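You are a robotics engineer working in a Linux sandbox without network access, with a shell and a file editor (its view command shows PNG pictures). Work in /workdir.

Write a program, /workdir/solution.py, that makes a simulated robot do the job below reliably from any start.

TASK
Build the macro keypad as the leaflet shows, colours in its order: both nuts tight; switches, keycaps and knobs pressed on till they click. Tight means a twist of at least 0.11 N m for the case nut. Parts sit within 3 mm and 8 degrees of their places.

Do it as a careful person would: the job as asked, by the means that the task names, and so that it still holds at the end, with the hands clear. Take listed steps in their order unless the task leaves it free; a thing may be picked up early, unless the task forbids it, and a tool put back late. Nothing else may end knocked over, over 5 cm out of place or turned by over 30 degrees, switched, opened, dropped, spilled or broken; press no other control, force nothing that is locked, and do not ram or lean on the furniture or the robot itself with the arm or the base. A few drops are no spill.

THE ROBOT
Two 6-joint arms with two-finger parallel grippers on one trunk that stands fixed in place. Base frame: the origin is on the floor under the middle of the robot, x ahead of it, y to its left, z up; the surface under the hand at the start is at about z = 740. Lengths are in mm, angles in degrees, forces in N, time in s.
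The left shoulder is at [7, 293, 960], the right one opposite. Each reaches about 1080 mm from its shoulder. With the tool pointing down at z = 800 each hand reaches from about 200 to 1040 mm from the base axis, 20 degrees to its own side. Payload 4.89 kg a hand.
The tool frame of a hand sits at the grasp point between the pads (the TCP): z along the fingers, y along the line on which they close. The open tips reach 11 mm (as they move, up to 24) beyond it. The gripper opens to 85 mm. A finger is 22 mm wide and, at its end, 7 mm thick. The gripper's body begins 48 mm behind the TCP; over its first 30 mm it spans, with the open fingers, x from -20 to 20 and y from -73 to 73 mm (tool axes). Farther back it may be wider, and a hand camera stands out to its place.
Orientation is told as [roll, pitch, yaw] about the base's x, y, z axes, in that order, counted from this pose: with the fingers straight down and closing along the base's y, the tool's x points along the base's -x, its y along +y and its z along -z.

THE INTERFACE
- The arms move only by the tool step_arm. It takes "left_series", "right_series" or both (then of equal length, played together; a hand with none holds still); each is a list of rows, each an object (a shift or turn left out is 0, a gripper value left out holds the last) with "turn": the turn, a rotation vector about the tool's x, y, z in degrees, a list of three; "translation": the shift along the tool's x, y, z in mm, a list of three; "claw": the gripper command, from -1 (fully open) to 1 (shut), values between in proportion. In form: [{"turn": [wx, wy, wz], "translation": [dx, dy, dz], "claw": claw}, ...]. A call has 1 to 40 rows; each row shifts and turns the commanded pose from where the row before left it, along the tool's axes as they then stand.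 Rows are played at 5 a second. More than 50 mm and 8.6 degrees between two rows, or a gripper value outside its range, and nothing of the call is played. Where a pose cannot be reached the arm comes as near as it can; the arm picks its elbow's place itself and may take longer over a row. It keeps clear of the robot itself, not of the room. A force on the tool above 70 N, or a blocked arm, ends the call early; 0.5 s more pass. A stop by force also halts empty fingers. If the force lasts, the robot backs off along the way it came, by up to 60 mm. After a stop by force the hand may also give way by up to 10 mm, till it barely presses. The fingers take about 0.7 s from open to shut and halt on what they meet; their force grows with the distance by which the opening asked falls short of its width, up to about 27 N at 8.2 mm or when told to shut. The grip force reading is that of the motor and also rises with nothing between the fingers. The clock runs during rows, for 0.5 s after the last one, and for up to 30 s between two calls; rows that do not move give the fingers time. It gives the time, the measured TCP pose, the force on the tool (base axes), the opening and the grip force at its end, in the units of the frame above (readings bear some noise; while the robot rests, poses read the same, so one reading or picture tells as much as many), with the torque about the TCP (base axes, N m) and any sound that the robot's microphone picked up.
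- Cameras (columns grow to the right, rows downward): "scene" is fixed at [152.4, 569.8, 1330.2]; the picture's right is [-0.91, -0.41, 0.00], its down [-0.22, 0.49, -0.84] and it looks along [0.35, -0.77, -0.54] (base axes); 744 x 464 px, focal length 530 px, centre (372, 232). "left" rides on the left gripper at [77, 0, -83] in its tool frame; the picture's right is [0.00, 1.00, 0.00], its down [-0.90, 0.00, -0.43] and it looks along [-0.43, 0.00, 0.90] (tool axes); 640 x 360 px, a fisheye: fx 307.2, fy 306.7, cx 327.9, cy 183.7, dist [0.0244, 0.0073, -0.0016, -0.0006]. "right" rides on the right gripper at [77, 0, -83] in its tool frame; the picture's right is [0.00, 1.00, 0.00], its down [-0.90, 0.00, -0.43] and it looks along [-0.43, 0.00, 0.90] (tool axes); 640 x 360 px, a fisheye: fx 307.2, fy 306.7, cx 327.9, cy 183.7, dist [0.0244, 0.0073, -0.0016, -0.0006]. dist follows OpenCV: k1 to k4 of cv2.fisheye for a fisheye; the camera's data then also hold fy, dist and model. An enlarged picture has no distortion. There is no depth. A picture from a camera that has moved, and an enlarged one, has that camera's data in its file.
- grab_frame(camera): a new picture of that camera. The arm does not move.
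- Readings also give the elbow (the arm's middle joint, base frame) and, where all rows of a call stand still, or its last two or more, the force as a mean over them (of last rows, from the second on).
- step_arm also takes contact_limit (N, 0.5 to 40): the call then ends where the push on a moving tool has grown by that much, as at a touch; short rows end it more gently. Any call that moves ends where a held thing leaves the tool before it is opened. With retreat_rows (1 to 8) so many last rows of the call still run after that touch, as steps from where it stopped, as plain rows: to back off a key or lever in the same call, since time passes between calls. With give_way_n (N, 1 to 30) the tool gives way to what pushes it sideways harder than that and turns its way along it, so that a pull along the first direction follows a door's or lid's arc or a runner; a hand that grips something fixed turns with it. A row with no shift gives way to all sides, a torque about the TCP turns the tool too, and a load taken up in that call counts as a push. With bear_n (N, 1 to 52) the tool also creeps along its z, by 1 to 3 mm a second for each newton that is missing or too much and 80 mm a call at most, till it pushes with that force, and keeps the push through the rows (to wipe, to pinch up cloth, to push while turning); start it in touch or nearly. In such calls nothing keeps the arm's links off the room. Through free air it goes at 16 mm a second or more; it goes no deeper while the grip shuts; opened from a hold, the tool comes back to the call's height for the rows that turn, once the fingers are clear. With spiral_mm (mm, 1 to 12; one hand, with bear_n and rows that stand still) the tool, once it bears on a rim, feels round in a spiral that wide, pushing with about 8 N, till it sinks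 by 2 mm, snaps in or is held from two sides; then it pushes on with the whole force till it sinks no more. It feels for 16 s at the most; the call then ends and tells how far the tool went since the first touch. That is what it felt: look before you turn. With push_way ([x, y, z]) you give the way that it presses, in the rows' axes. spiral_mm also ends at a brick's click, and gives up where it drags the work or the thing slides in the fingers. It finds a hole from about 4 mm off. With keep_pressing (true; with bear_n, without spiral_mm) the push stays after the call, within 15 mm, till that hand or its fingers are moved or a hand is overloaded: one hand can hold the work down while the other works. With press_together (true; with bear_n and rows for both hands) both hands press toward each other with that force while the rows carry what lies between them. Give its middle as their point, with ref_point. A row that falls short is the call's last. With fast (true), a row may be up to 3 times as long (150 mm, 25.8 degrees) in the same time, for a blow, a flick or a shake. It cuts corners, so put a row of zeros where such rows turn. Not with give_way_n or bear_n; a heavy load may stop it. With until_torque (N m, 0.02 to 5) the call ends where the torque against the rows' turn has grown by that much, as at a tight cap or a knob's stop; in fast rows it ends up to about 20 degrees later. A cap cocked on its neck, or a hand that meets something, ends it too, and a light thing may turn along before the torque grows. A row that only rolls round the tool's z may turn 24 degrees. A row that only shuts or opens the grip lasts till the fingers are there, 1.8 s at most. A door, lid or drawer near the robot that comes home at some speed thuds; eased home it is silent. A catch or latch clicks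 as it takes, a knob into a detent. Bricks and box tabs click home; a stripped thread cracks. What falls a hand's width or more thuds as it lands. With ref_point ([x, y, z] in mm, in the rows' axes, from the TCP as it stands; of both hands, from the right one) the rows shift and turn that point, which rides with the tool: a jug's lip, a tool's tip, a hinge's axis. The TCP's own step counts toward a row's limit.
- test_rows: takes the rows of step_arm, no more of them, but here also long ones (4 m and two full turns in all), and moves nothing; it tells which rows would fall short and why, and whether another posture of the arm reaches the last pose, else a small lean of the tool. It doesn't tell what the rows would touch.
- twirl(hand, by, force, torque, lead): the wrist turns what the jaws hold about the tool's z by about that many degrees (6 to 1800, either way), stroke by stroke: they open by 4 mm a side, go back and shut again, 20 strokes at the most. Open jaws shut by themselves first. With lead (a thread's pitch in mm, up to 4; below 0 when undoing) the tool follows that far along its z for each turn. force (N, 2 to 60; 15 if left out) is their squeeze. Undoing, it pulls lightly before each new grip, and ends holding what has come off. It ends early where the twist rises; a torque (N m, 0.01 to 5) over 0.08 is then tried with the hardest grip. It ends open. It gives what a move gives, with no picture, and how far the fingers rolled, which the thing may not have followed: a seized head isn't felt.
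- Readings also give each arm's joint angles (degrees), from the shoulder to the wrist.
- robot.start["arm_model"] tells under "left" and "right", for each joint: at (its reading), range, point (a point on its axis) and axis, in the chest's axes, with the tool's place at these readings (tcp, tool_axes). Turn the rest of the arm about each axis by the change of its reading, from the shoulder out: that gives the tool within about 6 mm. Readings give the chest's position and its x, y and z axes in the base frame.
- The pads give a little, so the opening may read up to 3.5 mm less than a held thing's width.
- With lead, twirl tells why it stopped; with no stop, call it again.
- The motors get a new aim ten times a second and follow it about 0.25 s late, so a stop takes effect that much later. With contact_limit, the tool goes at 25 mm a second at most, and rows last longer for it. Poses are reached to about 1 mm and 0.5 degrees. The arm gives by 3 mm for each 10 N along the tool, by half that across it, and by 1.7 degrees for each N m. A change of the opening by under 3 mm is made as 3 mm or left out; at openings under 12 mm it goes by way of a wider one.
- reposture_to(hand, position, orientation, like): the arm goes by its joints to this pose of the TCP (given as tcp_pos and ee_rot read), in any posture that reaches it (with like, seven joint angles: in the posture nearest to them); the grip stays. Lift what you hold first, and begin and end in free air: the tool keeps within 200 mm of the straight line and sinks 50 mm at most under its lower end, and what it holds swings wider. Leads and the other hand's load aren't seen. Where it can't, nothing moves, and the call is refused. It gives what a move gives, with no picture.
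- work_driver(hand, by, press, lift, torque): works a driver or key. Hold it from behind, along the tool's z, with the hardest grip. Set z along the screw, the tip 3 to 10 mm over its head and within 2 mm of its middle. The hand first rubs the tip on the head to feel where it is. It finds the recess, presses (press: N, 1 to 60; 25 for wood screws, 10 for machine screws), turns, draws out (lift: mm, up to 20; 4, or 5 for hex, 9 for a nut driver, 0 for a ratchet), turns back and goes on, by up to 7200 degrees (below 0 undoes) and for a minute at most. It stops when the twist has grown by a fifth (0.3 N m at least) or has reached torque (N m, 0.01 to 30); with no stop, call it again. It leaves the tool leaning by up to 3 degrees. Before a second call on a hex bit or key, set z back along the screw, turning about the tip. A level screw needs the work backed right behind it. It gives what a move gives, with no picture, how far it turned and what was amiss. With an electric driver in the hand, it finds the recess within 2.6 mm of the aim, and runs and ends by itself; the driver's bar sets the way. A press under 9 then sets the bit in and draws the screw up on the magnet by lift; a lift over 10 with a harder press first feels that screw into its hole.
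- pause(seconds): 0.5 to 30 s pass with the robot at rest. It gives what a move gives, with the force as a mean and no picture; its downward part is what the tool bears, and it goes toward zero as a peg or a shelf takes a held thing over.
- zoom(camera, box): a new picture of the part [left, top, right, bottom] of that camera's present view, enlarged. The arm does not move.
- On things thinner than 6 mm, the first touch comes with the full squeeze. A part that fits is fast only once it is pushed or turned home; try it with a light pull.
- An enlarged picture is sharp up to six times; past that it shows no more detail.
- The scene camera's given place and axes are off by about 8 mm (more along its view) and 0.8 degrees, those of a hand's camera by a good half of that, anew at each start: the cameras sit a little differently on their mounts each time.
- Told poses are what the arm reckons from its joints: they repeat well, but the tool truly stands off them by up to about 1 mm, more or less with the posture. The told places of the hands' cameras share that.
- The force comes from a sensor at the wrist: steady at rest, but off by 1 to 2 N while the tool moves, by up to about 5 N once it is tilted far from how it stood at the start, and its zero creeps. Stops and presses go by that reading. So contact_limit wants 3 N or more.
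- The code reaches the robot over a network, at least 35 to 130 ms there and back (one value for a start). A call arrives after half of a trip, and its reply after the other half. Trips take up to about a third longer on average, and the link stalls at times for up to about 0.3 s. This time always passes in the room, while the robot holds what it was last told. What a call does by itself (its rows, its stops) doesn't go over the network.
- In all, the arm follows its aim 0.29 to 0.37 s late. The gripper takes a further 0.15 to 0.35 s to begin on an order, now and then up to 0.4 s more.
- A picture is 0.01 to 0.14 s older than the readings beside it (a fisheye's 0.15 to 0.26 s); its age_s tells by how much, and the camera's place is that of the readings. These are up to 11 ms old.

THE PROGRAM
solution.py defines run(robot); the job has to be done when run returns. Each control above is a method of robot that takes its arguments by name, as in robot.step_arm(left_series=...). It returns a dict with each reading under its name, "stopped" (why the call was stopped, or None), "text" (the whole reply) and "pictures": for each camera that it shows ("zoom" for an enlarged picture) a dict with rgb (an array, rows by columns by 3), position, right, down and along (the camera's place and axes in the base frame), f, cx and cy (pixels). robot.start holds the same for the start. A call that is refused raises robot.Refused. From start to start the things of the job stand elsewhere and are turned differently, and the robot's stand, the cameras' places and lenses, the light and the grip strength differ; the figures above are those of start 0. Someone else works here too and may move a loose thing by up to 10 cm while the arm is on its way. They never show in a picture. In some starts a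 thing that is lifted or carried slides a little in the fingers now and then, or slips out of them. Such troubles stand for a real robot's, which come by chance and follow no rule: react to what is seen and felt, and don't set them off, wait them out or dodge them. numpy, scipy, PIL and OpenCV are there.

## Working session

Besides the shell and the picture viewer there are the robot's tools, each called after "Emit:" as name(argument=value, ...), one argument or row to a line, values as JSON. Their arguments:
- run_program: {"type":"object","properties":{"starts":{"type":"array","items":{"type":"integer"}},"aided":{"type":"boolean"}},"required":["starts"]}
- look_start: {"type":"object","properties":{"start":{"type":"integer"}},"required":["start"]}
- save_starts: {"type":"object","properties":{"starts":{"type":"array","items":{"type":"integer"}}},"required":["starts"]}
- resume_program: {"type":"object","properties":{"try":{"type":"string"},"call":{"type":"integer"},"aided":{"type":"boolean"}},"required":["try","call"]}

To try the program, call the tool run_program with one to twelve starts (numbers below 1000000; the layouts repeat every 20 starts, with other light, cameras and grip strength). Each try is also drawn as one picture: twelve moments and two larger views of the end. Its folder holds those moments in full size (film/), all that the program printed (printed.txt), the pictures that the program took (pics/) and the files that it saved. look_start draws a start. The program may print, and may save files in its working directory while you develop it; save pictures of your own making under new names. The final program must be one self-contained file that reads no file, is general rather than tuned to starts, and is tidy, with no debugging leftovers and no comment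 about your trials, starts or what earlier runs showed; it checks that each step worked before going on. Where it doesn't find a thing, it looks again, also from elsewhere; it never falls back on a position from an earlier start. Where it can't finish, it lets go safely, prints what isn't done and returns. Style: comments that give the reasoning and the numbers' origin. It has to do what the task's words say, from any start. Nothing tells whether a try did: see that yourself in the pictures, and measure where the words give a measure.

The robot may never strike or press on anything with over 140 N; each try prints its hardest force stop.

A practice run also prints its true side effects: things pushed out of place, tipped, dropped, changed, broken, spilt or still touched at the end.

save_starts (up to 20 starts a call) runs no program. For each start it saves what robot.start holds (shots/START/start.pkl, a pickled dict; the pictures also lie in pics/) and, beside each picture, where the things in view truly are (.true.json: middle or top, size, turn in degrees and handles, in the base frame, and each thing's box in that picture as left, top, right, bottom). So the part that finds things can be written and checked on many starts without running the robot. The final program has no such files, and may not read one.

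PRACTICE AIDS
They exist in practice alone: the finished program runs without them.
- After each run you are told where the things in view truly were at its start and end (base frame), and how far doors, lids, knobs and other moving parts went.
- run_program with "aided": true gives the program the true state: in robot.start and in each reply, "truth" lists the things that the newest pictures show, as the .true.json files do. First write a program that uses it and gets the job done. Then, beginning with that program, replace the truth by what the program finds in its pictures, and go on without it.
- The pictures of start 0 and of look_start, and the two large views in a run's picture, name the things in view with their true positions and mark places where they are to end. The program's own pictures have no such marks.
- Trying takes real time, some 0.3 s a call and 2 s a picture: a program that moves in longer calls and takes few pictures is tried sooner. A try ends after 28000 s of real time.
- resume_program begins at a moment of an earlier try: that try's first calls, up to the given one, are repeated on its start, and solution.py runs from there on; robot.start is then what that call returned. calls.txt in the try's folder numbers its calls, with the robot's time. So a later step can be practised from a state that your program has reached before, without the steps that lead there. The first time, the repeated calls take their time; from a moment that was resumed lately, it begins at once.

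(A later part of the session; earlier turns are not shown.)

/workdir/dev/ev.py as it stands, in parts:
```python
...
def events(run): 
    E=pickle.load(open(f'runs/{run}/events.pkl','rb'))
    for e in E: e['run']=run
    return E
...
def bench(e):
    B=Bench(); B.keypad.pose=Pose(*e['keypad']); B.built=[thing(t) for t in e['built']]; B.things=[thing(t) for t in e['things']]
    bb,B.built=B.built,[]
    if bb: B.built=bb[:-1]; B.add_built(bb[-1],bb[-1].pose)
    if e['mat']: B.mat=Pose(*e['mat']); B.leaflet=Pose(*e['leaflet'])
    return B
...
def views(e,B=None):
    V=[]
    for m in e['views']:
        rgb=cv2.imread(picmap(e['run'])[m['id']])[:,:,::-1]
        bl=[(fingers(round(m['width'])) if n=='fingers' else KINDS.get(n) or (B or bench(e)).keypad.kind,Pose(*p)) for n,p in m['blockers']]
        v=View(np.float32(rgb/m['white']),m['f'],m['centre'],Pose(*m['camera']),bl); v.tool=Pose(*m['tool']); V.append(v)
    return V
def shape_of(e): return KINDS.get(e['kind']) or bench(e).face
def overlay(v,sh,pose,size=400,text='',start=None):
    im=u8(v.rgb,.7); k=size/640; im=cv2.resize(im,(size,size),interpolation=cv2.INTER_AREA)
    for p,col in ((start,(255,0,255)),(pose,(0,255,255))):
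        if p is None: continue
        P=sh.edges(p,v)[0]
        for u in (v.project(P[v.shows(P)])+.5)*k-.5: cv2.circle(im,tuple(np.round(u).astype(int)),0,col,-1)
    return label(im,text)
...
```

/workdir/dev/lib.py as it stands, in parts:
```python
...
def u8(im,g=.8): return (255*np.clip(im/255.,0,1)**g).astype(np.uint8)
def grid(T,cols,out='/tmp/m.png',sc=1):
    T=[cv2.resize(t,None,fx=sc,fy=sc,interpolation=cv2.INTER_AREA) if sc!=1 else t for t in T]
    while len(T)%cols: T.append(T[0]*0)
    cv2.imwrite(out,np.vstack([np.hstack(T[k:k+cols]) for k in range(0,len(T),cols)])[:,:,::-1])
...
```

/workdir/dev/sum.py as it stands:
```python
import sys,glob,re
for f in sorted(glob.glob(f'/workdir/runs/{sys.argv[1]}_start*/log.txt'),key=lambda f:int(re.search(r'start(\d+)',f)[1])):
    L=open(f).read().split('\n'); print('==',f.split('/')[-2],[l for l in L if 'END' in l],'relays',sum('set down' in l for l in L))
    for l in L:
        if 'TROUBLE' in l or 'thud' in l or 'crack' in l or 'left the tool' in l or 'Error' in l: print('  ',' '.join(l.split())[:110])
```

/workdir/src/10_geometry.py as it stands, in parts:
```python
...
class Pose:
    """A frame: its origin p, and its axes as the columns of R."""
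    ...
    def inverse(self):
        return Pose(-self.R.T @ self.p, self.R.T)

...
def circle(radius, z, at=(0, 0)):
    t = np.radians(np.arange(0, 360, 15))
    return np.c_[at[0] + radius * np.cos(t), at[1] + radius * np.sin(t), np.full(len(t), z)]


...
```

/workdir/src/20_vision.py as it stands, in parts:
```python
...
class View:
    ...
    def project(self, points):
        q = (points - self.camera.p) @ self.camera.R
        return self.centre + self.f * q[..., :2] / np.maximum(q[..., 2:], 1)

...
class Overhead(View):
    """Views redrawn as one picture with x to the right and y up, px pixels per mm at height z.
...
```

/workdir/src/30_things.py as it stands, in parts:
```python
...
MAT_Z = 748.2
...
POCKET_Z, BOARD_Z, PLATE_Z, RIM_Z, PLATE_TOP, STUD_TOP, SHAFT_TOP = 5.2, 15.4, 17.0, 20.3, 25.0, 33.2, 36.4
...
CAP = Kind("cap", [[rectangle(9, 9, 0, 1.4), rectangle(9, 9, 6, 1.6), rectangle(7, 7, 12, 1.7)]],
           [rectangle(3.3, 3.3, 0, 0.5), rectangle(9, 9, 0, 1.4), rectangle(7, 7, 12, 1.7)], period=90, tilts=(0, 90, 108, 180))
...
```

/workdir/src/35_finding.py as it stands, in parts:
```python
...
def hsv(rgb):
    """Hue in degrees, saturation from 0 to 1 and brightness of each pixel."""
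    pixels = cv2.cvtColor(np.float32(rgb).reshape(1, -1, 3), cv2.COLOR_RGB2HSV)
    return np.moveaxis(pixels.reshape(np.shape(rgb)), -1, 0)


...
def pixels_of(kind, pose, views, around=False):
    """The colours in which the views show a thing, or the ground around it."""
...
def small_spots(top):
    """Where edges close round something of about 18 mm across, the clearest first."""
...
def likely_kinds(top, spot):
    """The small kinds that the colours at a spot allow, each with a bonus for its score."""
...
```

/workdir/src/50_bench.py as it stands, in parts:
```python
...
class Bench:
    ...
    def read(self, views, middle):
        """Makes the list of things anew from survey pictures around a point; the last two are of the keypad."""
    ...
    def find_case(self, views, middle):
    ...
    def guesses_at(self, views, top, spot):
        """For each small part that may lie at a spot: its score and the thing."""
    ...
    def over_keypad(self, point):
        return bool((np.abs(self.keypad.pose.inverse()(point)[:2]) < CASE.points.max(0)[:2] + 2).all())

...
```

Emit:
run_program(
  starts=[23,24,26,28,29,30,31],
)

```text
start 23: the program ran to its end; ended at 1282 s after 544 calls; force stops 0; side effects: none; picture: runs/030_start23/film.png
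truly, at the start (base frame, mm): brass weight middle [785.0, -10.0, 753.0], turned 176.0 degrees; battery pack middle [870.0, 227.0, 753.0], turned -111.0 degrees; circuit board middle [801.0, -47.0, 769.0], turned -90.0 degrees; switch plate middle [879.0, -47.0, 752.0], turned -90.0 degrees; case nut middle [874.0, -201.0, 756.0], turned -33.0 degrees; case nut middle [880.0, -363.0, 756.0], turned -99.0 degrees; keypad switch middle [711.0, 267.0, 757.0], turned 130.0 degrees; keypad switch middle [681.0, 117.0, 757.0], turned -10.0 degrees; keypad switch middle [715.0, 117.0, 757.0], turned 141.0 degrees; keypad switch middle [625.0, 244.0, 757.0], turned -26.0 degrees; keypad switch middle [585.0, 123.0, 749.0], turned 51.0 degrees; keypad switch middle [625.0, 175.0, 757.0], turned 151.0 degrees; red blank keycap middle [619.0, -109.0, 754.0], turned -23.0 degrees; orange blank keycap middle [466.0, -267.0, 746.0], turned -131.0 degrees; yellow blank keycap middle [651.0, -175.0, 754.0], turned 130.0 degrees; green blank keycap middle [625.0, -343.0, 754.0], turned -127.0 degrees
truly, at the end (base frame, mm): brass weight middle [708.0, -3.0, 758.0], turned -90.0 degrees; battery pack middle [709.0, -92.0, 758.0], turned -90.0 degrees; circuit board middle [709.0, -47.0, 774.0], turned -90.0 degrees; switch plate middle [708.0, -47.0, 769.0], turned -90.0 degrees; case nut middle [716.0, 61.0, 781.0], turned -40.0 degrees; case nut middle [717.0, -155.0, 781.0], turned -114.0 degrees; keypad switch middle [708.0, -63.0, 774.0], turned 90.0 degrees; keypad switch middle [708.0, 14.0, 774.0], turned -180.0 degrees; keypad switch middle [708.0, 33.0, 774.0], turned -180.0 degrees; keypad switch middle [708.0, -24.0, 774.0], turned -90.0 degrees; keypad switch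 middle [708.0, -5.0, 774.0], turned 0.0 degrees; keypad switch middle [708.0, -43.0, 774.0], turned 91.0 degrees; red blank keycap middle [708.0, 33.0, 786.0], turned -89.0 degrees; orange blank keycap middle [708.0, 14.0, 786.0], turned 90.0 degrees; yellow blank keycap middle [708.0, -5.0, 786.0], turned 0.0 degrees; green blank keycap middle [708.0, -24.0, 786.0], turned 179.0 degrees
white cap, attempt 1: the white cap isn't where it was
white cap, attempt 2: the white cap isn't where it was
white cap, attempt 3: no white cap is to be seen
white cap, attempt 4: the white cap isn't where it was
white cap, attempt 5: no white cap is to be seen
white cap, attempt 6: no white cap is to be seen
Stopped because no white cap is to be seen. Not built in: white cap, knob, knob.
built 17 sim 1282.4

start 24: the program ran to its end; ended at 1246 s after 494 calls; force stops 0; side effects: none; picture: runs/030_start24/film.png
truly, at the start (base frame, mm): brass weight middle [655.0, 229.0, 753.0], turned 68.0 degrees; battery pack middle [782.0, 349.0, 753.0], turned 61.0 degrees; circuit board middle [753.0, 71.0, 766.0], turned -82.0 degrees; switch plate middle [779.0, 53.0, 752.0], turned -90.0 degrees; case nut middle [691.0, -8.0, 756.0], turned 24.0 degrees; case nut middle [770.0, -303.0, 749.0], turned -4.0 degrees; keypad switch middle [616.0, 285.0, 757.0], turned -122.0 degrees; keypad switch middle [496.0, 199.0, 748.0], turned -4.0 degrees; keypad switch middle [384.0, 154.0, 749.0], turned -134.0 degrees; keypad switch middle [470.0, 217.0, 749.0], turned -142.0 degrees; keypad switch middle [524.0, 221.0, 757.0], turned 18.0 degrees; keypad switch middle [581.0, 331.0, 757.0], turned 165.0 degrees; red blank keycap middle [441.0, -220.0, 746.0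], turned -23.0 degrees; orange blank keycap middle [614.0, -101.0, 754.0], turned 176.0 degrees; yellow blank keycap middle [602.0, -203.0, 754.0], turned 148.0 degrees; green blank keycap middle [510.0, -148.0, 750.0], turned 11.0 degrees
truly, at the end (base frame, mm): brass weight middle [609.0, 98.0, 758.0], turned 90.0 degrees; battery pack middle [609.0, 8.0, 758.0], turned -90.0 degrees; circuit board middle [609.0, 53.0, 774.0], turned -90.0 degrees; switch plate middle [609.0, 52.0, 769.0], turned -90.0 degrees; case nut middle [617.0, 161.0, 781.0], turned 19.0 degrees; case nut middle [617.0, -55.0, 781.0], turned -133.0 degrees; keypad switch middle [609.0, 56.0, 774.0], turned -180.0 degrees; keypad switch middle [609.0, 37.0, 774.0], turned 180.0 degrees; keypad switch middle [609.0, 133.0, 774.0], turned -90.0 degrees; keypad switch middle [609.0, 75.0, 774.0], turned -180.0 degrees; keypad switch middle [609.0, 94.0, 774.0], turned 0.0 degrees; keypad switch middle [609.0, 114.0, 774.0], turned 90.0 degrees; red blank keycap middle [609.0, 133.0, 786.0], turned 0.0 degrees; orange blank keycap middle [609.0, 114.0, 786.0], turned 0.0 degrees; yellow blank keycap middle [609.0, 94.0, 786.0], turned 90.0 degrees; green blank keycap middle [609.0, 75.0, 786.0], turned -90.0 degrees
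built 20 sim 1245.5

start 26: the program ran to its end; ended at 1274 s after 507 calls; force stops 0; side effects: none; picture: runs/030_start26/film.png
truly, at the start (base frame, mm): brass weight middle [648.0, -28.0, 753.0], turned 155.0 degrees; battery pack middle [678.0, 187.0, 753.0], turned -175.0 degrees; circuit board middle [666.0, 114.0, 769.0], turned -107.0 degrees; switch plate middle [729.0, -47.0, 752.0], turned -90.0 degrees; case nut middle [715.0, -269.0, 756.0], turned 116.0 degrees; case nut middle [769.0, -302.0, 748.0], turned -18.0 degrees; keypad switch middle [557.0, 110.0, 757.0], turned -149.0 degrees; keypad switch middle [448.0, 255.0, 749.0], turned 154.0 degrees; keypad switch middle [547.0, 262.0, 757.0], turned 128.0 degrees; keypad switch middle [386.0, 36.0, 749.0], turned -68.0 degrees; keypad switch middle [490.0, 205.0, 757.0], turned -93.0 degrees; keypad switch middle [578.0, 243.0, 757.0], turned -92.0 degrees; red blank keycap middle [334.0, -170.0, 746.0], turned -5.0 degrees; orange blank keycap middle [397.0, -296.0, 746.0], turned 79.0 degrees; yellow blank keycap middle [570.0, -297.0, 754.0], turned -105.0 degrees; green blank keycap middle [457.0, -242.0, 750.0], turned -50.0 degrees
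truly, at the end (base frame, mm): brass weight middle [561.0, -2.0, 758.0], turned 89.0 degrees; battery pack middle [559.0, -93.0, 758.0], turned -90.0 degrees; circuit board middle [560.0, -47.0, 774.0], turned -91.0 degrees; switch plate middle [560.0, -48.0, 769.0], turned -91.0 degrees; case nut middle [569.0, 60.0, 781.0], turned 97.0 degrees; case nut middle [566.0, -156.0, 781.0], turned -25.0 degrees; keypad switch middle [561.0, 32.0, 774.0], turned -91.0 degrees; keypad switch middle [561.0, -6.0, 774.0], turned 89.0 degrees; keypad switch middle [560.0, -63.0, 774.0], turned 89.0 degrees; keypad switch middle [561.0, 13.0, 774.0], turned 89.0 degrees; keypad switch middle [560.0, -25.0, 774.0], turned 179.0 degrees; keypad switch middle [560.0, -44.0, 774.0], turned 179.0 degrees; red blank keycap middle [561.0, 32.0, 786.0], turned -1.0 degrees; orange blank keycap middle [561.0, 13.0, 786.0], turned -1.0 degrees; yellow blank keycap middle [561.0, -6.0, 786.0], turned 179.0 degrees; green blank keycap middle [560.0, -25.0, 786.0], turned 179.0 degrees
green cap, attempt 1: the green cap isn't where it was
built 20 sim 1273.6

start 28: the program ran to its end; ended at 1091 s after 451 calls; force stops 0; side effects: none; picture: runs/030_start28/film.png
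truly, at the start (base frame, mm): brass weight middle [710.0, -30.0, 753.0], turned -14.0 degrees; battery pack middle [793.0, 257.0, 753.0], turned 46.0 degrees; circuit board middle [790.0, 40.0, 767.0], turned 91.0 degrees; switch plate middle [779.0, 3.0, 752.0], turned -90.0 degrees; case nut middle [724.0, -168.0, 756.0], turned -146.0 degrees; case nut middle [734.0, -263.0, 756.0], turned 154.0 degrees; keypad switch middle [484.0, 156.0, 748.0], turned -68.0 degrees; keypad switch middle [408.0, 210.0, 749.0], turned -89.0 degrees; keypad switch middle [574.0, 216.0, 757.0], turned -71.0 degrees; keypad switch middle [552.0, 138.0, 757.0], turned -40.0 degrees; keypad switch middle [547.0, 95.0, 757.0], turned -153.0 degrees; keypad switch middle [464.0, 187.0, 749.0], turned 146.0 degrees; red blank keycap middle [384.0, -137.0, 746.0], turned 167.0 degrees; orange blank keycap middle [623.0, -301.0, 754.0], turned -83.0 degrees; yellow blank keycap middle [453.0, -327.0, 746.0], turned 89.0 degrees; green blank keycap middle [529.0, -221.0, 754.0], turned -149.0 degrees
truly, at the end (base frame, mm): brass weight middle [609.0, 49.0, 758.0], turned -91.0 degrees; battery pack middle [608.0, -40.0, 758.0], turned -91.0 degrees; circuit board middle [608.0, 5.0, 774.0], turned -90.0 degrees; switch plate middle [608.0, 5.0, 769.0], turned -90.0 degrees; case nut middle [617.0, 113.0, 781.0], turned -129.0 degrees; case nut middle [616.0, -103.0, 781.0], turned 123.0 degrees; keypad switch middle [608.0, -10.0, 774.0], turned -90.0 degrees; keypad switch middle [608.0, 9.0, 774.0], turned -91.0 degrees; keypad switch middle [609.0, 28.0, 774.0], turned -91.0 degrees; keypad switch middle [609.0, 66.0, 774.0], turned 0.0 degrees; keypad switch middle [609.0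, 85.0, 774.0], turned -91.0 degrees; keypad switch middle [609.0, 47.0, 774.0], turned 90.0 degrees; red blank keycap middle [609.0, 85.0, 786.0], turned 180.0 degrees; orange blank keycap middle [609.0, 66.0, 786.0], turned 180.0 degrees; yellow blank keycap middle [609.0, 47.0, 786.0], turned 90.0 degrees; green blank keycap middle [609.0, 28.0, 786.0], turned 180.0 degrees
built 20 sim 1090.5

start 29: the program ran to its end; ended at 1274 s after 515 calls; force stops 0; side effects: none; picture: runs/030_start29/film.png
truly, at the start (base frame, mm): brass weight middle [735.0, -119.0, 753.0], turned 113.0 degrees; battery pack middle [846.0, 101.0, 753.0], turned 71.0 degrees; circuit board middle [793.0, 15.0, 769.0], turned 77.0 degrees; switch plate middle [829.0, -147.0, 752.0], turned -90.0 degrees; case nut middle [753.0, -318.0, 756.0], turned 4.0 degrees; case nut middle [821.0, -447.0, 756.0], turned -46.0 degrees; keypad switch middle [480.0, -32.0, 749.0], turned -9.0 degrees; keypad switch middle [615.0, 180.0, 757.0], turned 2.0 degrees; keypad switch middle [576.0, 174.0, 757.0], turned -128.0 degrees; keypad switch middle [554.0, 62.0, 749.0], turned 175.0 degrees; keypad switch middle [685.0, 176.0, 757.0], turned -41.0 degrees; keypad switch middle [577.0, -58.0, 757.0], turned -73.0 degrees; red blank keycap middle [648.0, -392.0, 754.0], turned -22.0 degrees; orange blank keycap middle [559.0, -206.0, 750.0], turned 92.0 degrees; yellow blank keycap middle [572.0, -445.0, 754.0], turned 143.0 degrees; green blank keycap middle [540.0, -357.0, 746.0], turned 176.0 degrees
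truly, at the end (base frame, mm): brass weight middle [659.0, -101.0, 758.0], turned 90.0 degrees; battery pack middle [659.0, -191.0, 758.0], turned -90.0 degrees; circuit board middle [658.0, -146.0, 774.0], turned -90.0 degrees; switch plate middle [658.0, -146.0, 769.0], turned -90.0 degrees; case nut middle [667.0, -38.0, 781.0], turned -23.0 degrees; case nut middle [666.0, -254.0, 781.0], turned -66.0 degrees; keypad switch middle [659.0, -104.0, 774.0], turned -90.0 degrees; keypad switch middle [658.0, -161.0, 774.0], turned 0.0 degrees; keypad switch middle [658.0, -123.0, 774.0], turned -180.0 degrees; keypad switch middle [659.0, -85.0, 774.0], turned -1.0 degrees; keypad switch middle [658.0, -142.0, 774.0], turned -90.0 degrees; keypad switch middle [659.0, -66.0, 774.0], turned 0.0 degrees; red blank keycap middle [659.0, -66.0, 786.0], turned 90.0 degrees; orange blank keycap middle [659.0, -85.0, 786.0], turned 0.0 degrees; yellow blank keycap middle [659.0, -104.0, 786.0], turned 90.0 degrees; green blank keycap middle [658.0, -123.0, 786.0], turned 0.0 degrees
built 20 sim 1273.6

start 30: the program ran to its end; ended at 1128 s after 481 calls; force stops 0; side effects: none; picture: runs/030_start30/film.png
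truly, at the start (base frame, mm): brass weight middle [748.0, 228.0, 753.0], turned -85.0 degrees; battery pack middle [834.0, 327.0, 753.0], turned -31.0 degrees; circuit board middle [793.0, 54.0, 768.0], turned -72.0 degrees; switch plate middle [836.0, 86.0, 752.0], turned 97.0 degrees; case nut middle [781.0, -138.0, 756.0], turned 87.0 degrees; case nut middle [765.0, -235.0, 756.0], turned 143.0 degrees; keypad switch middle [599.0, 91.0, 757.0], turned -41.0 degrees; keypad switch middle [495.0, 324.0, 749.0], turned -51.0 degrees; keypad switch middle [599.0, 205.0, 757.0], turned 53.0 degrees; keypad switch middle [540.0, 185.0, 749.0], turned 125.0 degrees; keypad switch middle [646.0, 206.0, 757.0], turned -81.0 degrees; keypad switch middle [667.0, 169.0, 757.0], turned 89.0 degrees; red blank keycap middle [553.0, -178.0, 746.0], turned 78.0 degrees; orange blank keycap middle [668.0, -266.0, 754.0], turned 164.0 degrees; yellow blank keycap middle [555.0, -218.0, 746.0], turned 44.0 degrees; green blank keycap middle [477.0, -197.0, 746.0], turned 114.0 degrees
truly, at the end (base frame, mm): brass weight middle [658.0, 49.0, 758.0], turned -91.0 degrees; battery pack middle [658.0, -41.0, 758.0], turned -90.0 degrees; circuit board middle [658.0, 4.0, 774.0], turned -90.0 degrees; switch plate middle [658.0, 4.0, 769.0], turned -90.0 degrees; case nut middle [666.0, -104.0, 781.0], turned 48.0 degrees; case nut middle [667.0, 112.0, 781.0], turned 114.0 degrees; keypad switch middle [659.0, 84.0, 774.0], turned -1.0 degrees; keypad switch middle [658.0, 46.0, 774.0], turned -91.0 degrees; keypad switch middle [658.0, -11.0, 774.0], turned -1.0 degrees; keypad switch middle [658.0, 8.0, 774.0], turned 89.0 degrees; keypad switch middle [658.0, 27.0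, 774.0], turned -90.0 degrees; keypad switch middle [659.0, 65.0, 774.0], turned -90.0 degrees; red blank keycap middle [659.0, 84.0, 786.0], turned 0.0 degrees; orange blank keycap middle [659.0, 65.0, 786.0], turned 89.0 degrees; yellow blank keycap middle [659.0, 46.0, 786.0], turned -91.0 degrees; green blank keycap middle [658.0, 27.0, 786.0], turned 89.0 degrees
switch, attempt 1: the switch isn't where it was
built 20 sim 1127.9

start 31: the program ran to its end; ended at 1477 s after 670 calls; force stops 0; side effects: none; picture: runs/030_start31/film.png
truly, at the start (base frame, mm): brass weight middle [804.0, 191.0, 753.0], turned -9.0 degrees; battery pack middle [784.0, 320.0, 753.0], turned 180.0 degrees; circuit board middle [848.0, 192.0, 767.0], turned -96.0 degrees; switch plate middle [879.0, 3.0, 752.0], turned -90.0 degrees; case nut middle [822.0, -158.0, 756.0], turned -80.0 degrees; case nut middle [771.0, -319.0, 756.0], turned -101.0 degrees; keypad switch middle [622.0, 119.0, 757.0], turned -99.0 degrees; keypad switch middle [635.0, 300.0, 757.0], turned 137.0 degrees; keypad switch middle [694.0, 199.0, 757.0], turned 28.0 degrees; keypad switch middle [535.0, 114.0, 749.0], turned 51.0 degrees; keypad switch middle [565.0, 180.0, 749.0], turned -75.0 degrees; keypad switch middle [690.0, 251.0, 757.0], turned 29.0 degrees; red blank keycap middle [465.0, -89.0, 746.0], turned 18.0 degrees; orange blank keycap middle [658.0, -239.0, 754.0], turned -93.0 degrees; yellow blank keycap middle [585.0, -203.0, 746.0], turned -169.0 degrees; green blank keycap middle [641.0, -188.0, 754.0], turned 89.0 degrees
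truly, at the end (base frame, mm): brass weight middle [710.0, 45.0, 758.0], turned -91.0 degrees; battery pack middle [709.0, -45.0, 758.0], turned -90.0 degrees; circuit board middle [710.0, 0.0, 774.0], turned -91.0 degrees; switch plate middle [709.0, 0.0, 769.0], turned -91.0 degrees; case nut middle [719.0, 107.0, 781.0], turned -104.0 degrees; case nut middle [716.0, -109.0, 781.0], turned -119.0 degrees; keypad switch middle [710.0, 80.0, 774.0], turned -90.0 degrees; keypad switch middle [751.0, 160.0, 756.0], turned 109.0 degrees; keypad switch middle [651.0, 6.0, 757.0], turned -123.0 degrees; keypad switch middle [710.0, 61.0, 774.0], turned -91.0 degrees; keypad switch middle [709.0, 39.0, 778.0], turned -144.0 degrees; keypad switch middle [691.0, 250.0, 757.0], turned 29.0 degrees; red blank keycap middle [465.0, -89.0, 746.0], turned 18.0 degrees; orange blank keycap middle [659.0, -240.0, 754.0], turned -93.0 degrees; yellow blank keycap middle [585.0, -203.0, 746.0], turned -169.0 degrees; green blank keycap middle [642.0, -189.0, 754.0], turned 89.0 degrees
board, attempt 1: the board doesn't go in
switch, attempt 1: the switch left the fingers
switch, attempt 2: the switch left the fingers
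switch, attempt 3: the switch doesn't go in
switch, attempt 4: the switch doesn't go in
switch, attempt 5: the switch doesn't go in
switch, attempt 6: the fingers closed to 0 mm at the switch
Stopped because the fingers closed to 0 mm at the switch. Not built in: switch, switch, switch, switch, red cap, orange cap, yellow cap, green cap, blue cap, white cap, knob, knob.
built 8 sim 1476.9
```

```bash
cd /workdir; python dev/sum.py 030
```

```text
== 030_start23 ['  1282 c544 END built 17 real 1983'] relays 3
   1029 c419 TROUBLE the white cap isn't where it was
   1083 c447 TROUBLE the white cap isn't where it was
   1107 c471 TROUBLE no white cap is to be seen
   1183 c497 TROUBLE the white cap isn't where it was
   1208 c521 TROUBLE no white cap is to be seen
   1252 c543 TROUBLE no white cap is to be seen
== 030_start24 ['  1246 c494 END built 20 real 1828'] relays 3
== 030_start26 ['  1274 c507 END built 20 real 1828'] relays 3
   994 c369 TROUBLE the green cap isn't where it was
== 030_start28 ['  1090 c451 END built 20 real 1729'] relays 1
== 030_start29 ['  1274 c515 END built 20 real 1876'] relays 6
== 030_start30 ['  1128 c481 END built 20 real 1776'] relays 1
   731 c255 TROUBLE the switch isn't where it was
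== 030_start31 ['  1477 c670 END built 8 real 2314'] relays 5
   291 c167 TROUBLE the board doesn't go in
   861 c321 ! step_arm stopped in row 8 (left hand): the held thing left the tool; the commanded pose is now the 
   862 c322 TROUBLE the switch left the fingers
   939 c358 ! step_arm stopped in row 5 (left hand): the held thing left the tool; the commanded pose is now the 
   940 c359 TROUBLE the switch left the fingers
   1082 c446 TROUBLE the switch doesn't go in
   1237 c538 TROUBLE the switch doesn't go in
   1393 c630 TROUBLE the switch doesn't go in
   1468 c666 TROUBLE the fingers closed to 0 mm at the switch
```

```bash
cd /workdir; export OMP_NUM_THREADS=1; awk '$1>1005' runs/030_start23/log.txt | cut -c1-170 | tail -22; echo; awk '$1>225 && $1<345' runs/030_start31/log.txt | cut -c1-140 | grep -v "fit plate" | head -14;  awk '$1>835 && $1<1125' runs/030_start31/log.txt | cut -c1-150 | grep -v check_hold | awk '!/feel left/ || NR%3==0' | head -50
```

```text
  1021 c412    feel left -0.3 F [-1.4  0.  -0.4] off [0.35 0.07]  at [-137.32 -162.81    0.91] r 0
  1023 c413    feel left 0.3 F [-1.1  0.   0.4] off [-0.25 -0.53]  at [-137.88 -162.21   -6.79] r 0
  1029 c419    fit cap [ 569.6 -209.9  740.2] y-0.1 t0.0 s1.57 d [-0.54 -0.1  -0.  ] 1.9s
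  1029 c419 TROUBLE the white cap isn't where it was
  1053 c443 survey [709.1 -46.8 748.2] y0.1 t0.0 {'kno': 2, 'whi': 1}
  1053 c443 TAKE white cap
  1083 c447    fit cap [ 569.5 -209.8  740.2] y-0.2 t0.0 s1.63 d [-1.48  0.05  0.  ] 1.5s
  1083 c447 TROUBLE the white cap isn't where it was
  1107 c471 survey [708.8 -46.8 748.2] y0.1 t0.0 {'kno': 2}
  1107 c471 TAKE white cap
  1107 c471 TROUBLE no white cap is to be seen
  1154 c493 survey [709.  -46.9 748.2] y-0.0 t0.0 {'kno': 2, 'whi': 1}
  1154 c493 TAKE white cap
  1183 c497    fit cap [ 569.6 -210.   740.2] y-0.1 t0.0 s1.63 d [-0.93 -1.46 -0.  ] 1.7s
  1183 c497 TROUBLE the white cap isn't where it was
  1208 c521 survey [709.2 -46.7 748.2] y0.2 t0.0 {'kno': 2}
  1208 c521 TAKE white cap
  1208 c521 TROUBLE no white cap is to be seen
  1252 c543 survey [709.  -46.8 748.2] y0.0 t0.0 {'kno': 2}
  1252 c543 TAKE white cap
  1252 c543 TROUBLE no white cap is to be seen
  1282 c544 END built 17 real 1983

   227 c122    picked w 5.6
   230 c125    keypad q0.68 d [-0.08  0.17] [708.2   3.  748.2] y-0.0 t0.0
   230 c127    check_hold board q0.70 d [ 0.44 -0.21  0.  ] rot [-0.15  0.12 -0.07]
   230 c127    check_hold board q0.71 d [ 0.43 -0.21  0.01] rot [-0.15  0.11 -0.07]
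   235 c130    feel left 21.7 F [-0.3 -0.2  0.4] off [ 0.82 -0.51] stop at [ 0.57  0.6  37.5 ] l 0
   240 c133    feel left 10.9 F [ 0.5 -0.1  0.3] off [0.06 0.96] stop at [ 1.2  -1.05 26.38] l 0
   244 c136    feel left 15.3 F [-0.5 -3.4 -0.6] off [-0.14  0.79] stop at [ 0.08  0.04 31.02] l 0
   249 c139    feel left 11.1 F [ 0.7 -2.1  0.8] off [0.21 1.39] stop at [ 0.   -0.56 26.82] l 0
   254 c142    feel left 5.6 F [ 0.9 -0.1 -0.2] off [0.93 0.  ] stop at [-0.1   0.04 21.32] l 0
   260 c145    feel left 4.5 F [0.1 0.6 0.1] off [ 0.59 -0.56] stop at [ 0.38 -0.35 19.98] l 0
   264 c148    feel left 7.9 F [0.6 0.6 0.7] off [ 0.59 -1.14] stop at [ 1.22  0.25 23.38] l 0
   269 c151    feel left 17.6 F [0.7 0.6 0.8] off [ 0.38 -0.02] stop at [ 2.32  0.02 33.16] l 0
   274 c154    feel left 4.7 F [-0.4  0.1  1.5] off [-0.29  2.06] stop at [ 0.38 -0.46 20.42] l 0
   278 c157    feel left 18.9 F [-0.1  0.   1.2] off [-0.15  0.78] stop at [-1.26  0.84 34.62] l 0
   836 c310    keypad q0.76 d [-0.22  0.07] [708.2   0.3 748.2] y-0.7 t0.0
   836 c310    seat_error switch q0.85 d [-0.06  0.04  0.29] rot [-0.11  0.17 -0.03]
   836 c310 TAKE switch
   848 c316    fit switch [636.  299.6 748.2] y47.2 t0.0 s1.68 d [ 0.17 -0.76  0.  ] 4.0s
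   848 c316   pick switch left [637.8 297.9 782.5] y-42.8 t0.0 w 14 gap 4 risk 4.0
   856 c318    feel left 0.0 F [ 0.  -0.6  0.6] off [ 0.53 -0.16] 
   859 c320    picked w 14.0
   861 c321    ! step_arm stopped in row 8 (left hand): the held thing left the tool; the commanded pose is now the measured one 
   862 c322 TROUBLE the switch left the fingers
   884 c345 survey [709.6   0.7 748.2] y-0.6 t0.0 {'blu': 1, 'yel': 1, 'kno': 2, 'ora': 1, 'gre': 1, 'swi': 4, 'red': 1, 'whi': 1}
   884 c345 TAKE switch
   922 c350    fit switch [565.8 179.6 740.2] y15.2 t0.0 s1.59 d [ 0.03 -0.3   0.  ] 5.1s
   922 c350   pick switch left [568.2 180.2 774.5] y15.2 t0.0 w 14 gap 4 risk 3.9
   933 c354    picked w 14.0
   937 c356    keypad q0.64 d [-0.25 -0.6 ] [709.3   0.1 748.2] y-0.6 t0.0
   939 c358    ! step_arm stopped in row 5 (left hand): the held thing left the tool; the commanded pose is now the measured one 
   940 c359 TROUBLE the switch left the fingers
   963 c383 survey [709.4   0.1 748.2] y-0.6 t0.0 {'ora': 1, 'kno': 2, 'blu': 1, 'gre': 1, 'yel': 1, 'red': 1, 'swi': 3, 'whi': 1}
   963 c383 TAKE switch
   997 c387    fit switch [695.1 198.9 748.2] y27.9 t0.0 s1.74 d [-0.59  0.69 -0.  ] 2.6s
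   997 c387   pick switch left [697.3 200.  782.5] y27.9 t0.0 w 14 gap 4 risk 3.9
  1007 c391    picked w 14.0
  1012 c393    keypad q0.61 d [-0.84  0.29] [708.1   0.4 748.2] y-1.2 t0.0
  1016 c397    press 9 sank 0.1 F [ 0.  -0.9  8. ]
  1022 c401    press 9 sank -0.1 F [0.5 1.  9.4]
  1026 c404    feel left 20.3 F [-0.7  0.6  3.1] off [ 1.67 -1.84] stop at [ 2.26 40.99 37.4 ] l -91
  1027 c405    press 9 sank 0.1 F [ 0.4 -0.5  8.8]
  1033 c409    press 9 sank 0.2 F [ 1.7 -0.3  9.2]
  1038 c413    press 9 sank 0.1 F [-0.2 -0.3 10.4]
  1042 c416    feel left 20.3 F [0.9 0.9 3.4] off [-0.29 -2.56] stop at [ 2.11 41.38 37.4 ] l -91
  1044 c417    press 9 sank 0.1 F [1.5 0.8 9.1]
  1049 c421    press 9 sank 0.1 F [ 0.3 -1.1  9.1]
  1054 c425    press 9 sank 0.0 F [0.1 1.7 8.6]
  1058 c428    feel left 20.3 F [0.4 0.9 3.8] off [ 2.09 -2.38] stop at [ 3.25 41.37 37.4 ] l -91
  1060 c429    press 9 sank 0.0 F [1.1 1.7 9.5]
  1065 c433    press 9 sank 0.0 F [0.1 1.5 9.1]
  1070 c437    press 9 sank 0.0 F [0.9 1.9 9.1]
  1074 c440    feel left 20.4 F [0.3 1.1 4.8] off [ 0.04 -2.64] stop at [ 1.74 40.28 37.5 ] l -91
  1076 c441    press 9 sank 0.3 F [ 1.7 -0.3  9.7]
  1081 c445    press 9 sank 0.0 F [ 1.8 -0.3  8.9]
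  1082 c446 TROUBLE the switch doesn't go in
  1084 c447   set down switch [645.5  33.8 748.2] y-30.0 t0.0 tool [647.9  32.4 783. ] y-30.0 t0.0
  1092 c449    feel left -0.4 F [0.3 0.4 0.7] off [0.12 0.41]  at [-63.41  31.68   7.6 ] l -30
  1117 c475 survey [709.7   0.3 748.2] y-0.7 t0.0 {'yel': 1, 'kno': 2, 'blu': 1, 'ora': 1, 'gre': 1, 'swi': 3, 'whi': 1}
  1117 c475 TAKE switch
```

```bash
cd /workdir; export OMP_NUM_THREADS=1; cat > /tmp/t11.py <<'E'
exec(open('/workdir/dev/ev.py').read())
T=[]
for e in events('030_start23'):
    if e['tag']=='fit_small' and e['views'][-1]['id'] in (419,447):
        V=views(e); P=Pose(*e['result'])
        for v in V:
            m=np.median(pixels_of(CAP,P,[v]),axis=0); print(m,hsv(m)); T.append(overlay(v,CAP,P,400))
for e in events('030_start31'):
    i=e['views'][-1]['id']
    if i in (125,127) and len(T)<8 and e['tag']!='x':
        for v in views(e): T.append(overlay(v,shape_of(e),Pose(*e['result']),400,str(i)))
    if i in (393,): T.append(overlay(views(e)[0],shape_of(e),Pose(*e['result']),400,str(i)))
    if i in (383,) and e['tag']=='survey':
        for v in views(e)[-2:]: T.append(cv2.resize(u8(v.rgb),(400,400)))
grid(T,4)
E
python /tmp/t11.py; grep "calib" runs/030_start23/log.txt; awk '$1>278 && $1<400' runs/030_start31/log.txt | cut -c1-140 | grep -v "fit plate" | head -20; grep "survey\|fit \(wei\|bat\)\|seat_error \(wei\|bat\)" runs/030_start31/log.txt | head -12 | cut -c1-150
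```

```text
[176.   175.35 174.49] [ 34.02   0.01 176.  ]
[76.44 67.36 49.69] [39.64  0.35 76.44]
[176.89 175.35 175.64] [348.39   0.01 176.89]
[77.33 68.36 50.84] [39.66  0.34 77.33]
     9 c9 calibrate left 0.93 [ 0.73 -2.48  0.66] [1.13 1.02 0.85]
    13 c14 calibrate right 0.94 [ 1.1  -2.52 -1.16] [1.12 1.01 0.87]
   282 c160    feel left 18.4 F [0.2 1.9 0.6] off [ 0.05 -0.38] stop at [-1.88  0.44 34.12] l 0
   286 c163    feel left 17.8 F [ 0.   0.9 -0.9] off [0.28 0.16] stop at [-0.32 -1.66 33.52] l -1
   290 c166    feel left 17.7 F [0.3 1.8 0. ] off [0.45 0.16] stop at [ 1.62 -1.66 33.42] l -1
   291 c167 TROUBLE the board doesn't go in
   292 c168   set down board [570.5 -41.2 740.6] y0.1 t0.2 tool [571.  -87.1 776.5] y0.0 t0.0
   299 c170    feel left 0.8 F [0.3 0.8 0.5] off [-0.07  0.55]  at [-137.75  -44.94    1.12] l 0
   300 c171    feel left 5.5 F [ 0.  -0.2  1. ] off [0.23 0.65] stop at [-137.45  -45.04   -2.48] l 0
   325 c196    fit board [570.  -40.6 740.2] y0.4 t0.0 q0.56 d [  1.62   4.72 -13.  ]
   325 c196 survey [709.    0.2 748.2] y-0.1 t0.0 {'boa': 1, 'pla': 1, 'nut': 2, 'blu': 1, 'yel': 1, 'kno': 2, 'ora': 1, 'swi': 6, 'gre': 1,
   325 c196 TAKE board
   358 c202    fit board [569.9 -41.6 740.2] y0.2 t0.0 q0.69 d [-0.1  -1.01 -0.  ]
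   358 c202   pick board right [570.1 -87.6 775.7] y0.2 t0.0 w 6 gap 4 risk 4.3
   369 c204    feel left -0.1 F [-1.3 -0.4 -0.2] off [ 0.14 -0.22] 
   372 c206    picked w 5.6
   375 c209    keypad q0.66 d [-1.05 -0.22] [708.   -0.  748.2] y-0.2 t0.0
   375 c211    check_hold board q0.69 d [ 0.5 -0.2  0. ] rot [ 0.01  0.88 -0.29]
   375 c211    check_hold board q0.70 d [ 0.4  -0.15  0.2 ] rot [ 0.05  0.73 -0.26]
   381 c214    feel left 0.7 F [-0.7 -0.4 -0.5] off [ 0.81 -0.16]  at [ 0.81  0.21 16.47] r -1
   384 c218    seat_error board q0.78 d [-0.21 -0.    0.13] rot [ 0.03 -0.69 -0.06]
   384 c218 TAKE plate
    32 c36    fit battery [784.9 319.8 748.2] y-90.4 t0.0 q0.59 d [-0.   -0.01 -0.  ]
    32 c36    fit weight [805.5 190.6 748.2] y80.9 t0.0 q0.54 d [ 6.55 -1.27 -0.  ]
    32 c36 survey [708.8   2.5 748.2] y0.1 t0.0 {'boa': 1, 'pla': 1, 'bat': 1, 'wei': 1, 'nut': 2, 'kno': 2, 'ora': 1, 'blu': 1, 'gre': 1, 'yel': 1, '
   126 c78    fit battery [785.1 320.1 748.2] y-90.3 t0.0 q0.62 d [ 0.   -0.04  0.  ]
   126 c78    fit weight [805.6 191.3 748.2] y80.2 t0.0 q0.57 d [ 0.03  0.04 -0.  ]
   126 c78 survey [709.3   3.  748.2] y-0.1 t0.0 {'boa': 1, 'pla': 1, 'bat': 1, 'wei': 1, 'nut': 2, 'ora': 1, 'blu': 1, 'yel': 1, 'kno': 2, 'gre': 1, 
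   161 c82    fit weight [804.4 191.1 748.2] y80.5 t0.0 q0.62 d [-1.15 -0.21 -0.  ]
   181 c95    seat_error weight q0.87 d [-0.11  0.43 -0.24] rot [-0.02 -0.43 -0.31]
   187 c99    fit battery [784.2 319.6 748.2] y-90.5 t0.0 q0.69 d [-0.91 -0.47 -0.  ]
   208 c112    seat_error battery q0.80 d [-0.02  0.49  0.36] rot [-0.06 -0.86  0.03]
   325 c196 survey [709.    0.2 748.2] y-0.1 t0.0 {'boa': 1, 'pla': 1, 'nut': 2, 'blu': 1, 'yel': 1, 'kno': 2, 'ora': 1, 'swi': 6, 'gre': 1, 'red': 1,
   884 c345 survey [709.6   0.7 748.2] y-0.6 t0.0 {'blu': 1, 'yel': 1, 'kno': 2, 'ora': 1, 'gre': 1, 'swi': 4, 'red': 1, 'whi': 1}
```

View /tmp/m.png

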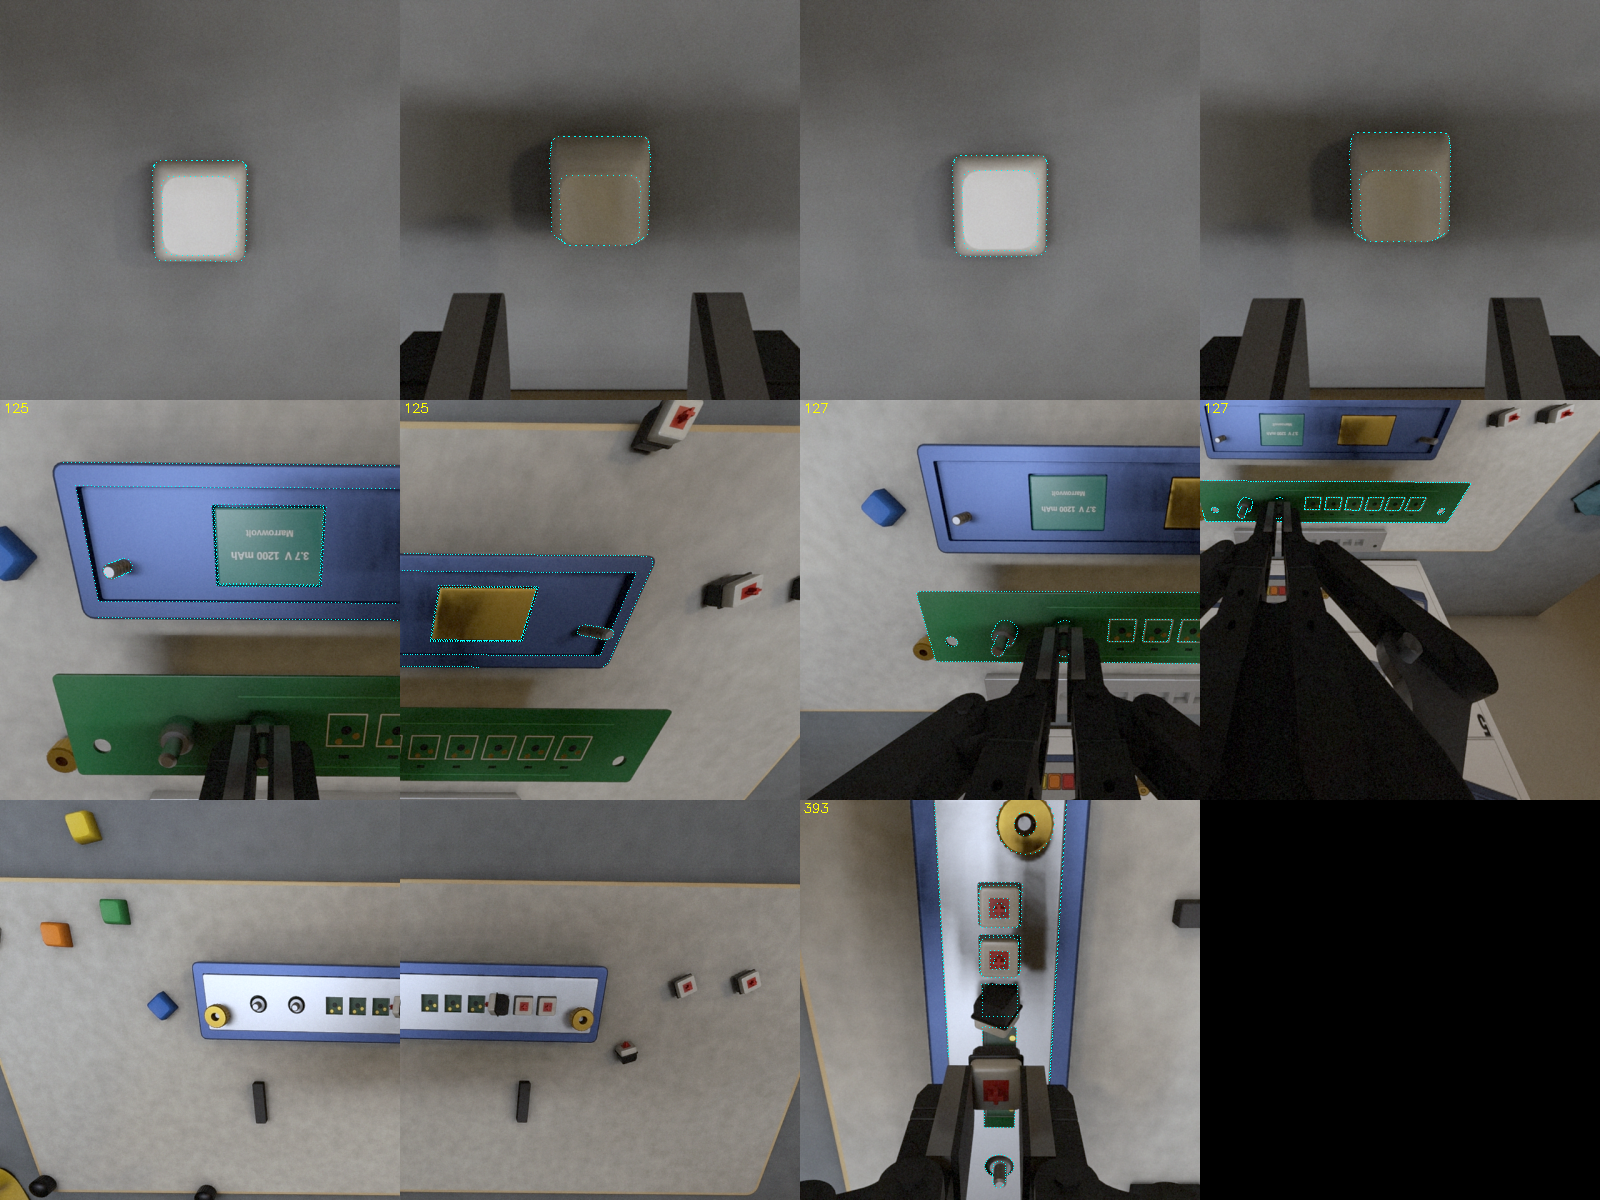

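```bash
cd /workdir; export OMP_NUM_THREADS=1 OPENBLAS_NUM_THREADS=1; cat > /tmp/t11.py <<'E'
exec(open('/workdir/dev/ev.py').read())
T=[]
for e in events('030_start31'):
    i=e['views'][-1]['id']
    if i>=383 and e['tag']=='survey':
        W=views(e); B=bench(e); B.find_case(W,e['middle'])
        top = Overhead(W[-2:], B.keypad.pose.p, (70, 160), MAT_Z + PLATE_TOP + 8, 1.0)
        im=cv2.resize(u8(top.rgb),None,fx=3,fy=3); print(i)
        for s in small_spots(top):
            if not B.over_keypad(s): continue
            cv2.circle(im,tuple((top.project(s)*3+1).astype(int)),4,(0,255,0),1)
            g=B.guesses_at(W,top,s); print('  ',B.keypad.pose.inverse()(s)[:2],[k.name for k in likely_kinds(top,s)],{k:(round(v[0],2),round(v[1].pose.tilt)) for k,v in g.items()})
        T.append(im)
grid(T,4)
E
python /tmp/t11.py; tail -12 runs/030_start31/log.txt | cut -c1-150
```

```text
383
   [   9.11 -109.91] ['cap', 'nut'] {'yellow cap': (np.float64(0.55), 0)}
   [  8.91 108.1 ] ['cap', 'nut'] {'yellow cap': (np.float64(0.5), 0)}
   [-1.42 41.99] ['knob', 'switch'] {'knob': (0.68, 0), 'switch': (np.float64(0.41), 100)}
   [-0.62 61.  ] ['switch'] {}
   [ 0.2  79.01] ['switch'] {}
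   [-0.04  4.  ] ['knob', 'switch'] {'knob': (0.54, 90), 'switch': (np.float64(0.15), 100)}
475
   [  9.65 108.13] ['cap', 'nut'] {'yellow cap': (np.float64(0.48), 0)}
   [   8.37 -109.9 ] ['cap', 'nut'] {'yellow cap': (np.float64(0.46), 0)}
   [-0.76 61.  ] ['switch'] {}
   [ 0.01 79.01] ['switch'] {}
   [-1.52 41.98] ['knob', 'switch'] {'knob': (0.67, 0), 'switch': (np.float64(0.45), 100)}
   [-1.05  3.99] ['knob', 'switch'] {'knob': (0.62, 90), 'switch': (np.float64(-0.01), 140)}
   [ -0.82 -14.01] ['knob', 'switch'] {'knob': (0.4, 0), 'switch': (np.float64(0.0), 100)}
567
   [   8.28 -109.91] ['cap', 'nut'] {'yellow cap': (np.float64(0.6), 0)}
   [  8.74 108.11] ['cap', 'nut'] {'yellow cap': (np.float64(0.52), 0)}
   [-2.48 40.97] ['knob', 'switch'] {'knob': (0.59, 0), 'switch': (np.float64(0.43), 100)}
   [-0.93 79.99] ['switch'] {}
   [-1.71 60.98] ['switch'] {}
   [-2.05  3.98] ['knob', 'switch'] {'knob': (0.52, 0), 'switch': (np.float64(0.07), 140)}
   [ -1.84 -14.02] ['knob', 'switch'] {'knob': (np.float64(0.46), 90), 'switch': (np.float64(0.07), 80)}
659
   [  8.64 108.12] ['cap', 'nut'] {'yellow cap': (np.float64(0.41), 0)}
   [   9.39 -109.89] ['cap', 'nut'] {'yellow cap': (np.float64(0.52), 0)}
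   [-0.76 60.  ] ['switch'] {}
   [ 0.   79.01] ['switch'] {}
   [-1.52 40.98] ['switch'] {'switch': (np.float64(0.66), 100)}
   [-1.05  3.99] ['knob', 'switch'] {'knob': (0.48, 0), 'switch': (np.float64(0.2), 100)}
   [ -0.82 -14.01] ['knob', 'switch'] {'knob': (np.float64(0.55), 90), 'switch': (np.float64(0.06), 100)}
  1392 c629    press 9 sank 0.1 F [ 2.3 -1.5  9.2]
  1393 c630 TROUBLE the switch doesn't go in
  1394 c631   set down switch [645.5  33.8 748.2] y-30.0 t0.0 tool [647.1  32.9 782.7] y-30.0 t0.0
  1402 c633    feel left 0.3 F [-0.3 -0.2  0.8] off [-0.24 -0.01]  at [-64.74  33.3    8.3 ] l -30
  1404 c634    feel left 0.2 F [ 1.1 -0.1  1. ] off [-0.85 -0.46]  at [-65.05  33.99  -0.1 ] l -30
  1428 c659 survey [710.1  -0.4 748.2] y-0.7 t0.0 {'blu': 1, 'yel': 1, 'kno': 2, 'ora': 1, 'swi': 3, 'gre': 1, 'red': 1, 'whi': 1}
  1428 c659 TAKE switch
  1460 c663    fit switch [644.5  35.3 748.2] y59.6 t0.0 s1.59 d [-1.04  0.3   0.  ] 2.5s
  1460 c663   pick switch right [645.7  37.4 782.5] y59.6 t0.0 w 14 gap 4 risk 3.9
  1467 c665    feel left 0.0 F [-1.6  0.5  0.4] off [-0.35 -0.17] 
  1468 c666 TROUBLE the fingers closed to 0 mm at the switch
  1477 c670 END built 8 real 2314
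```

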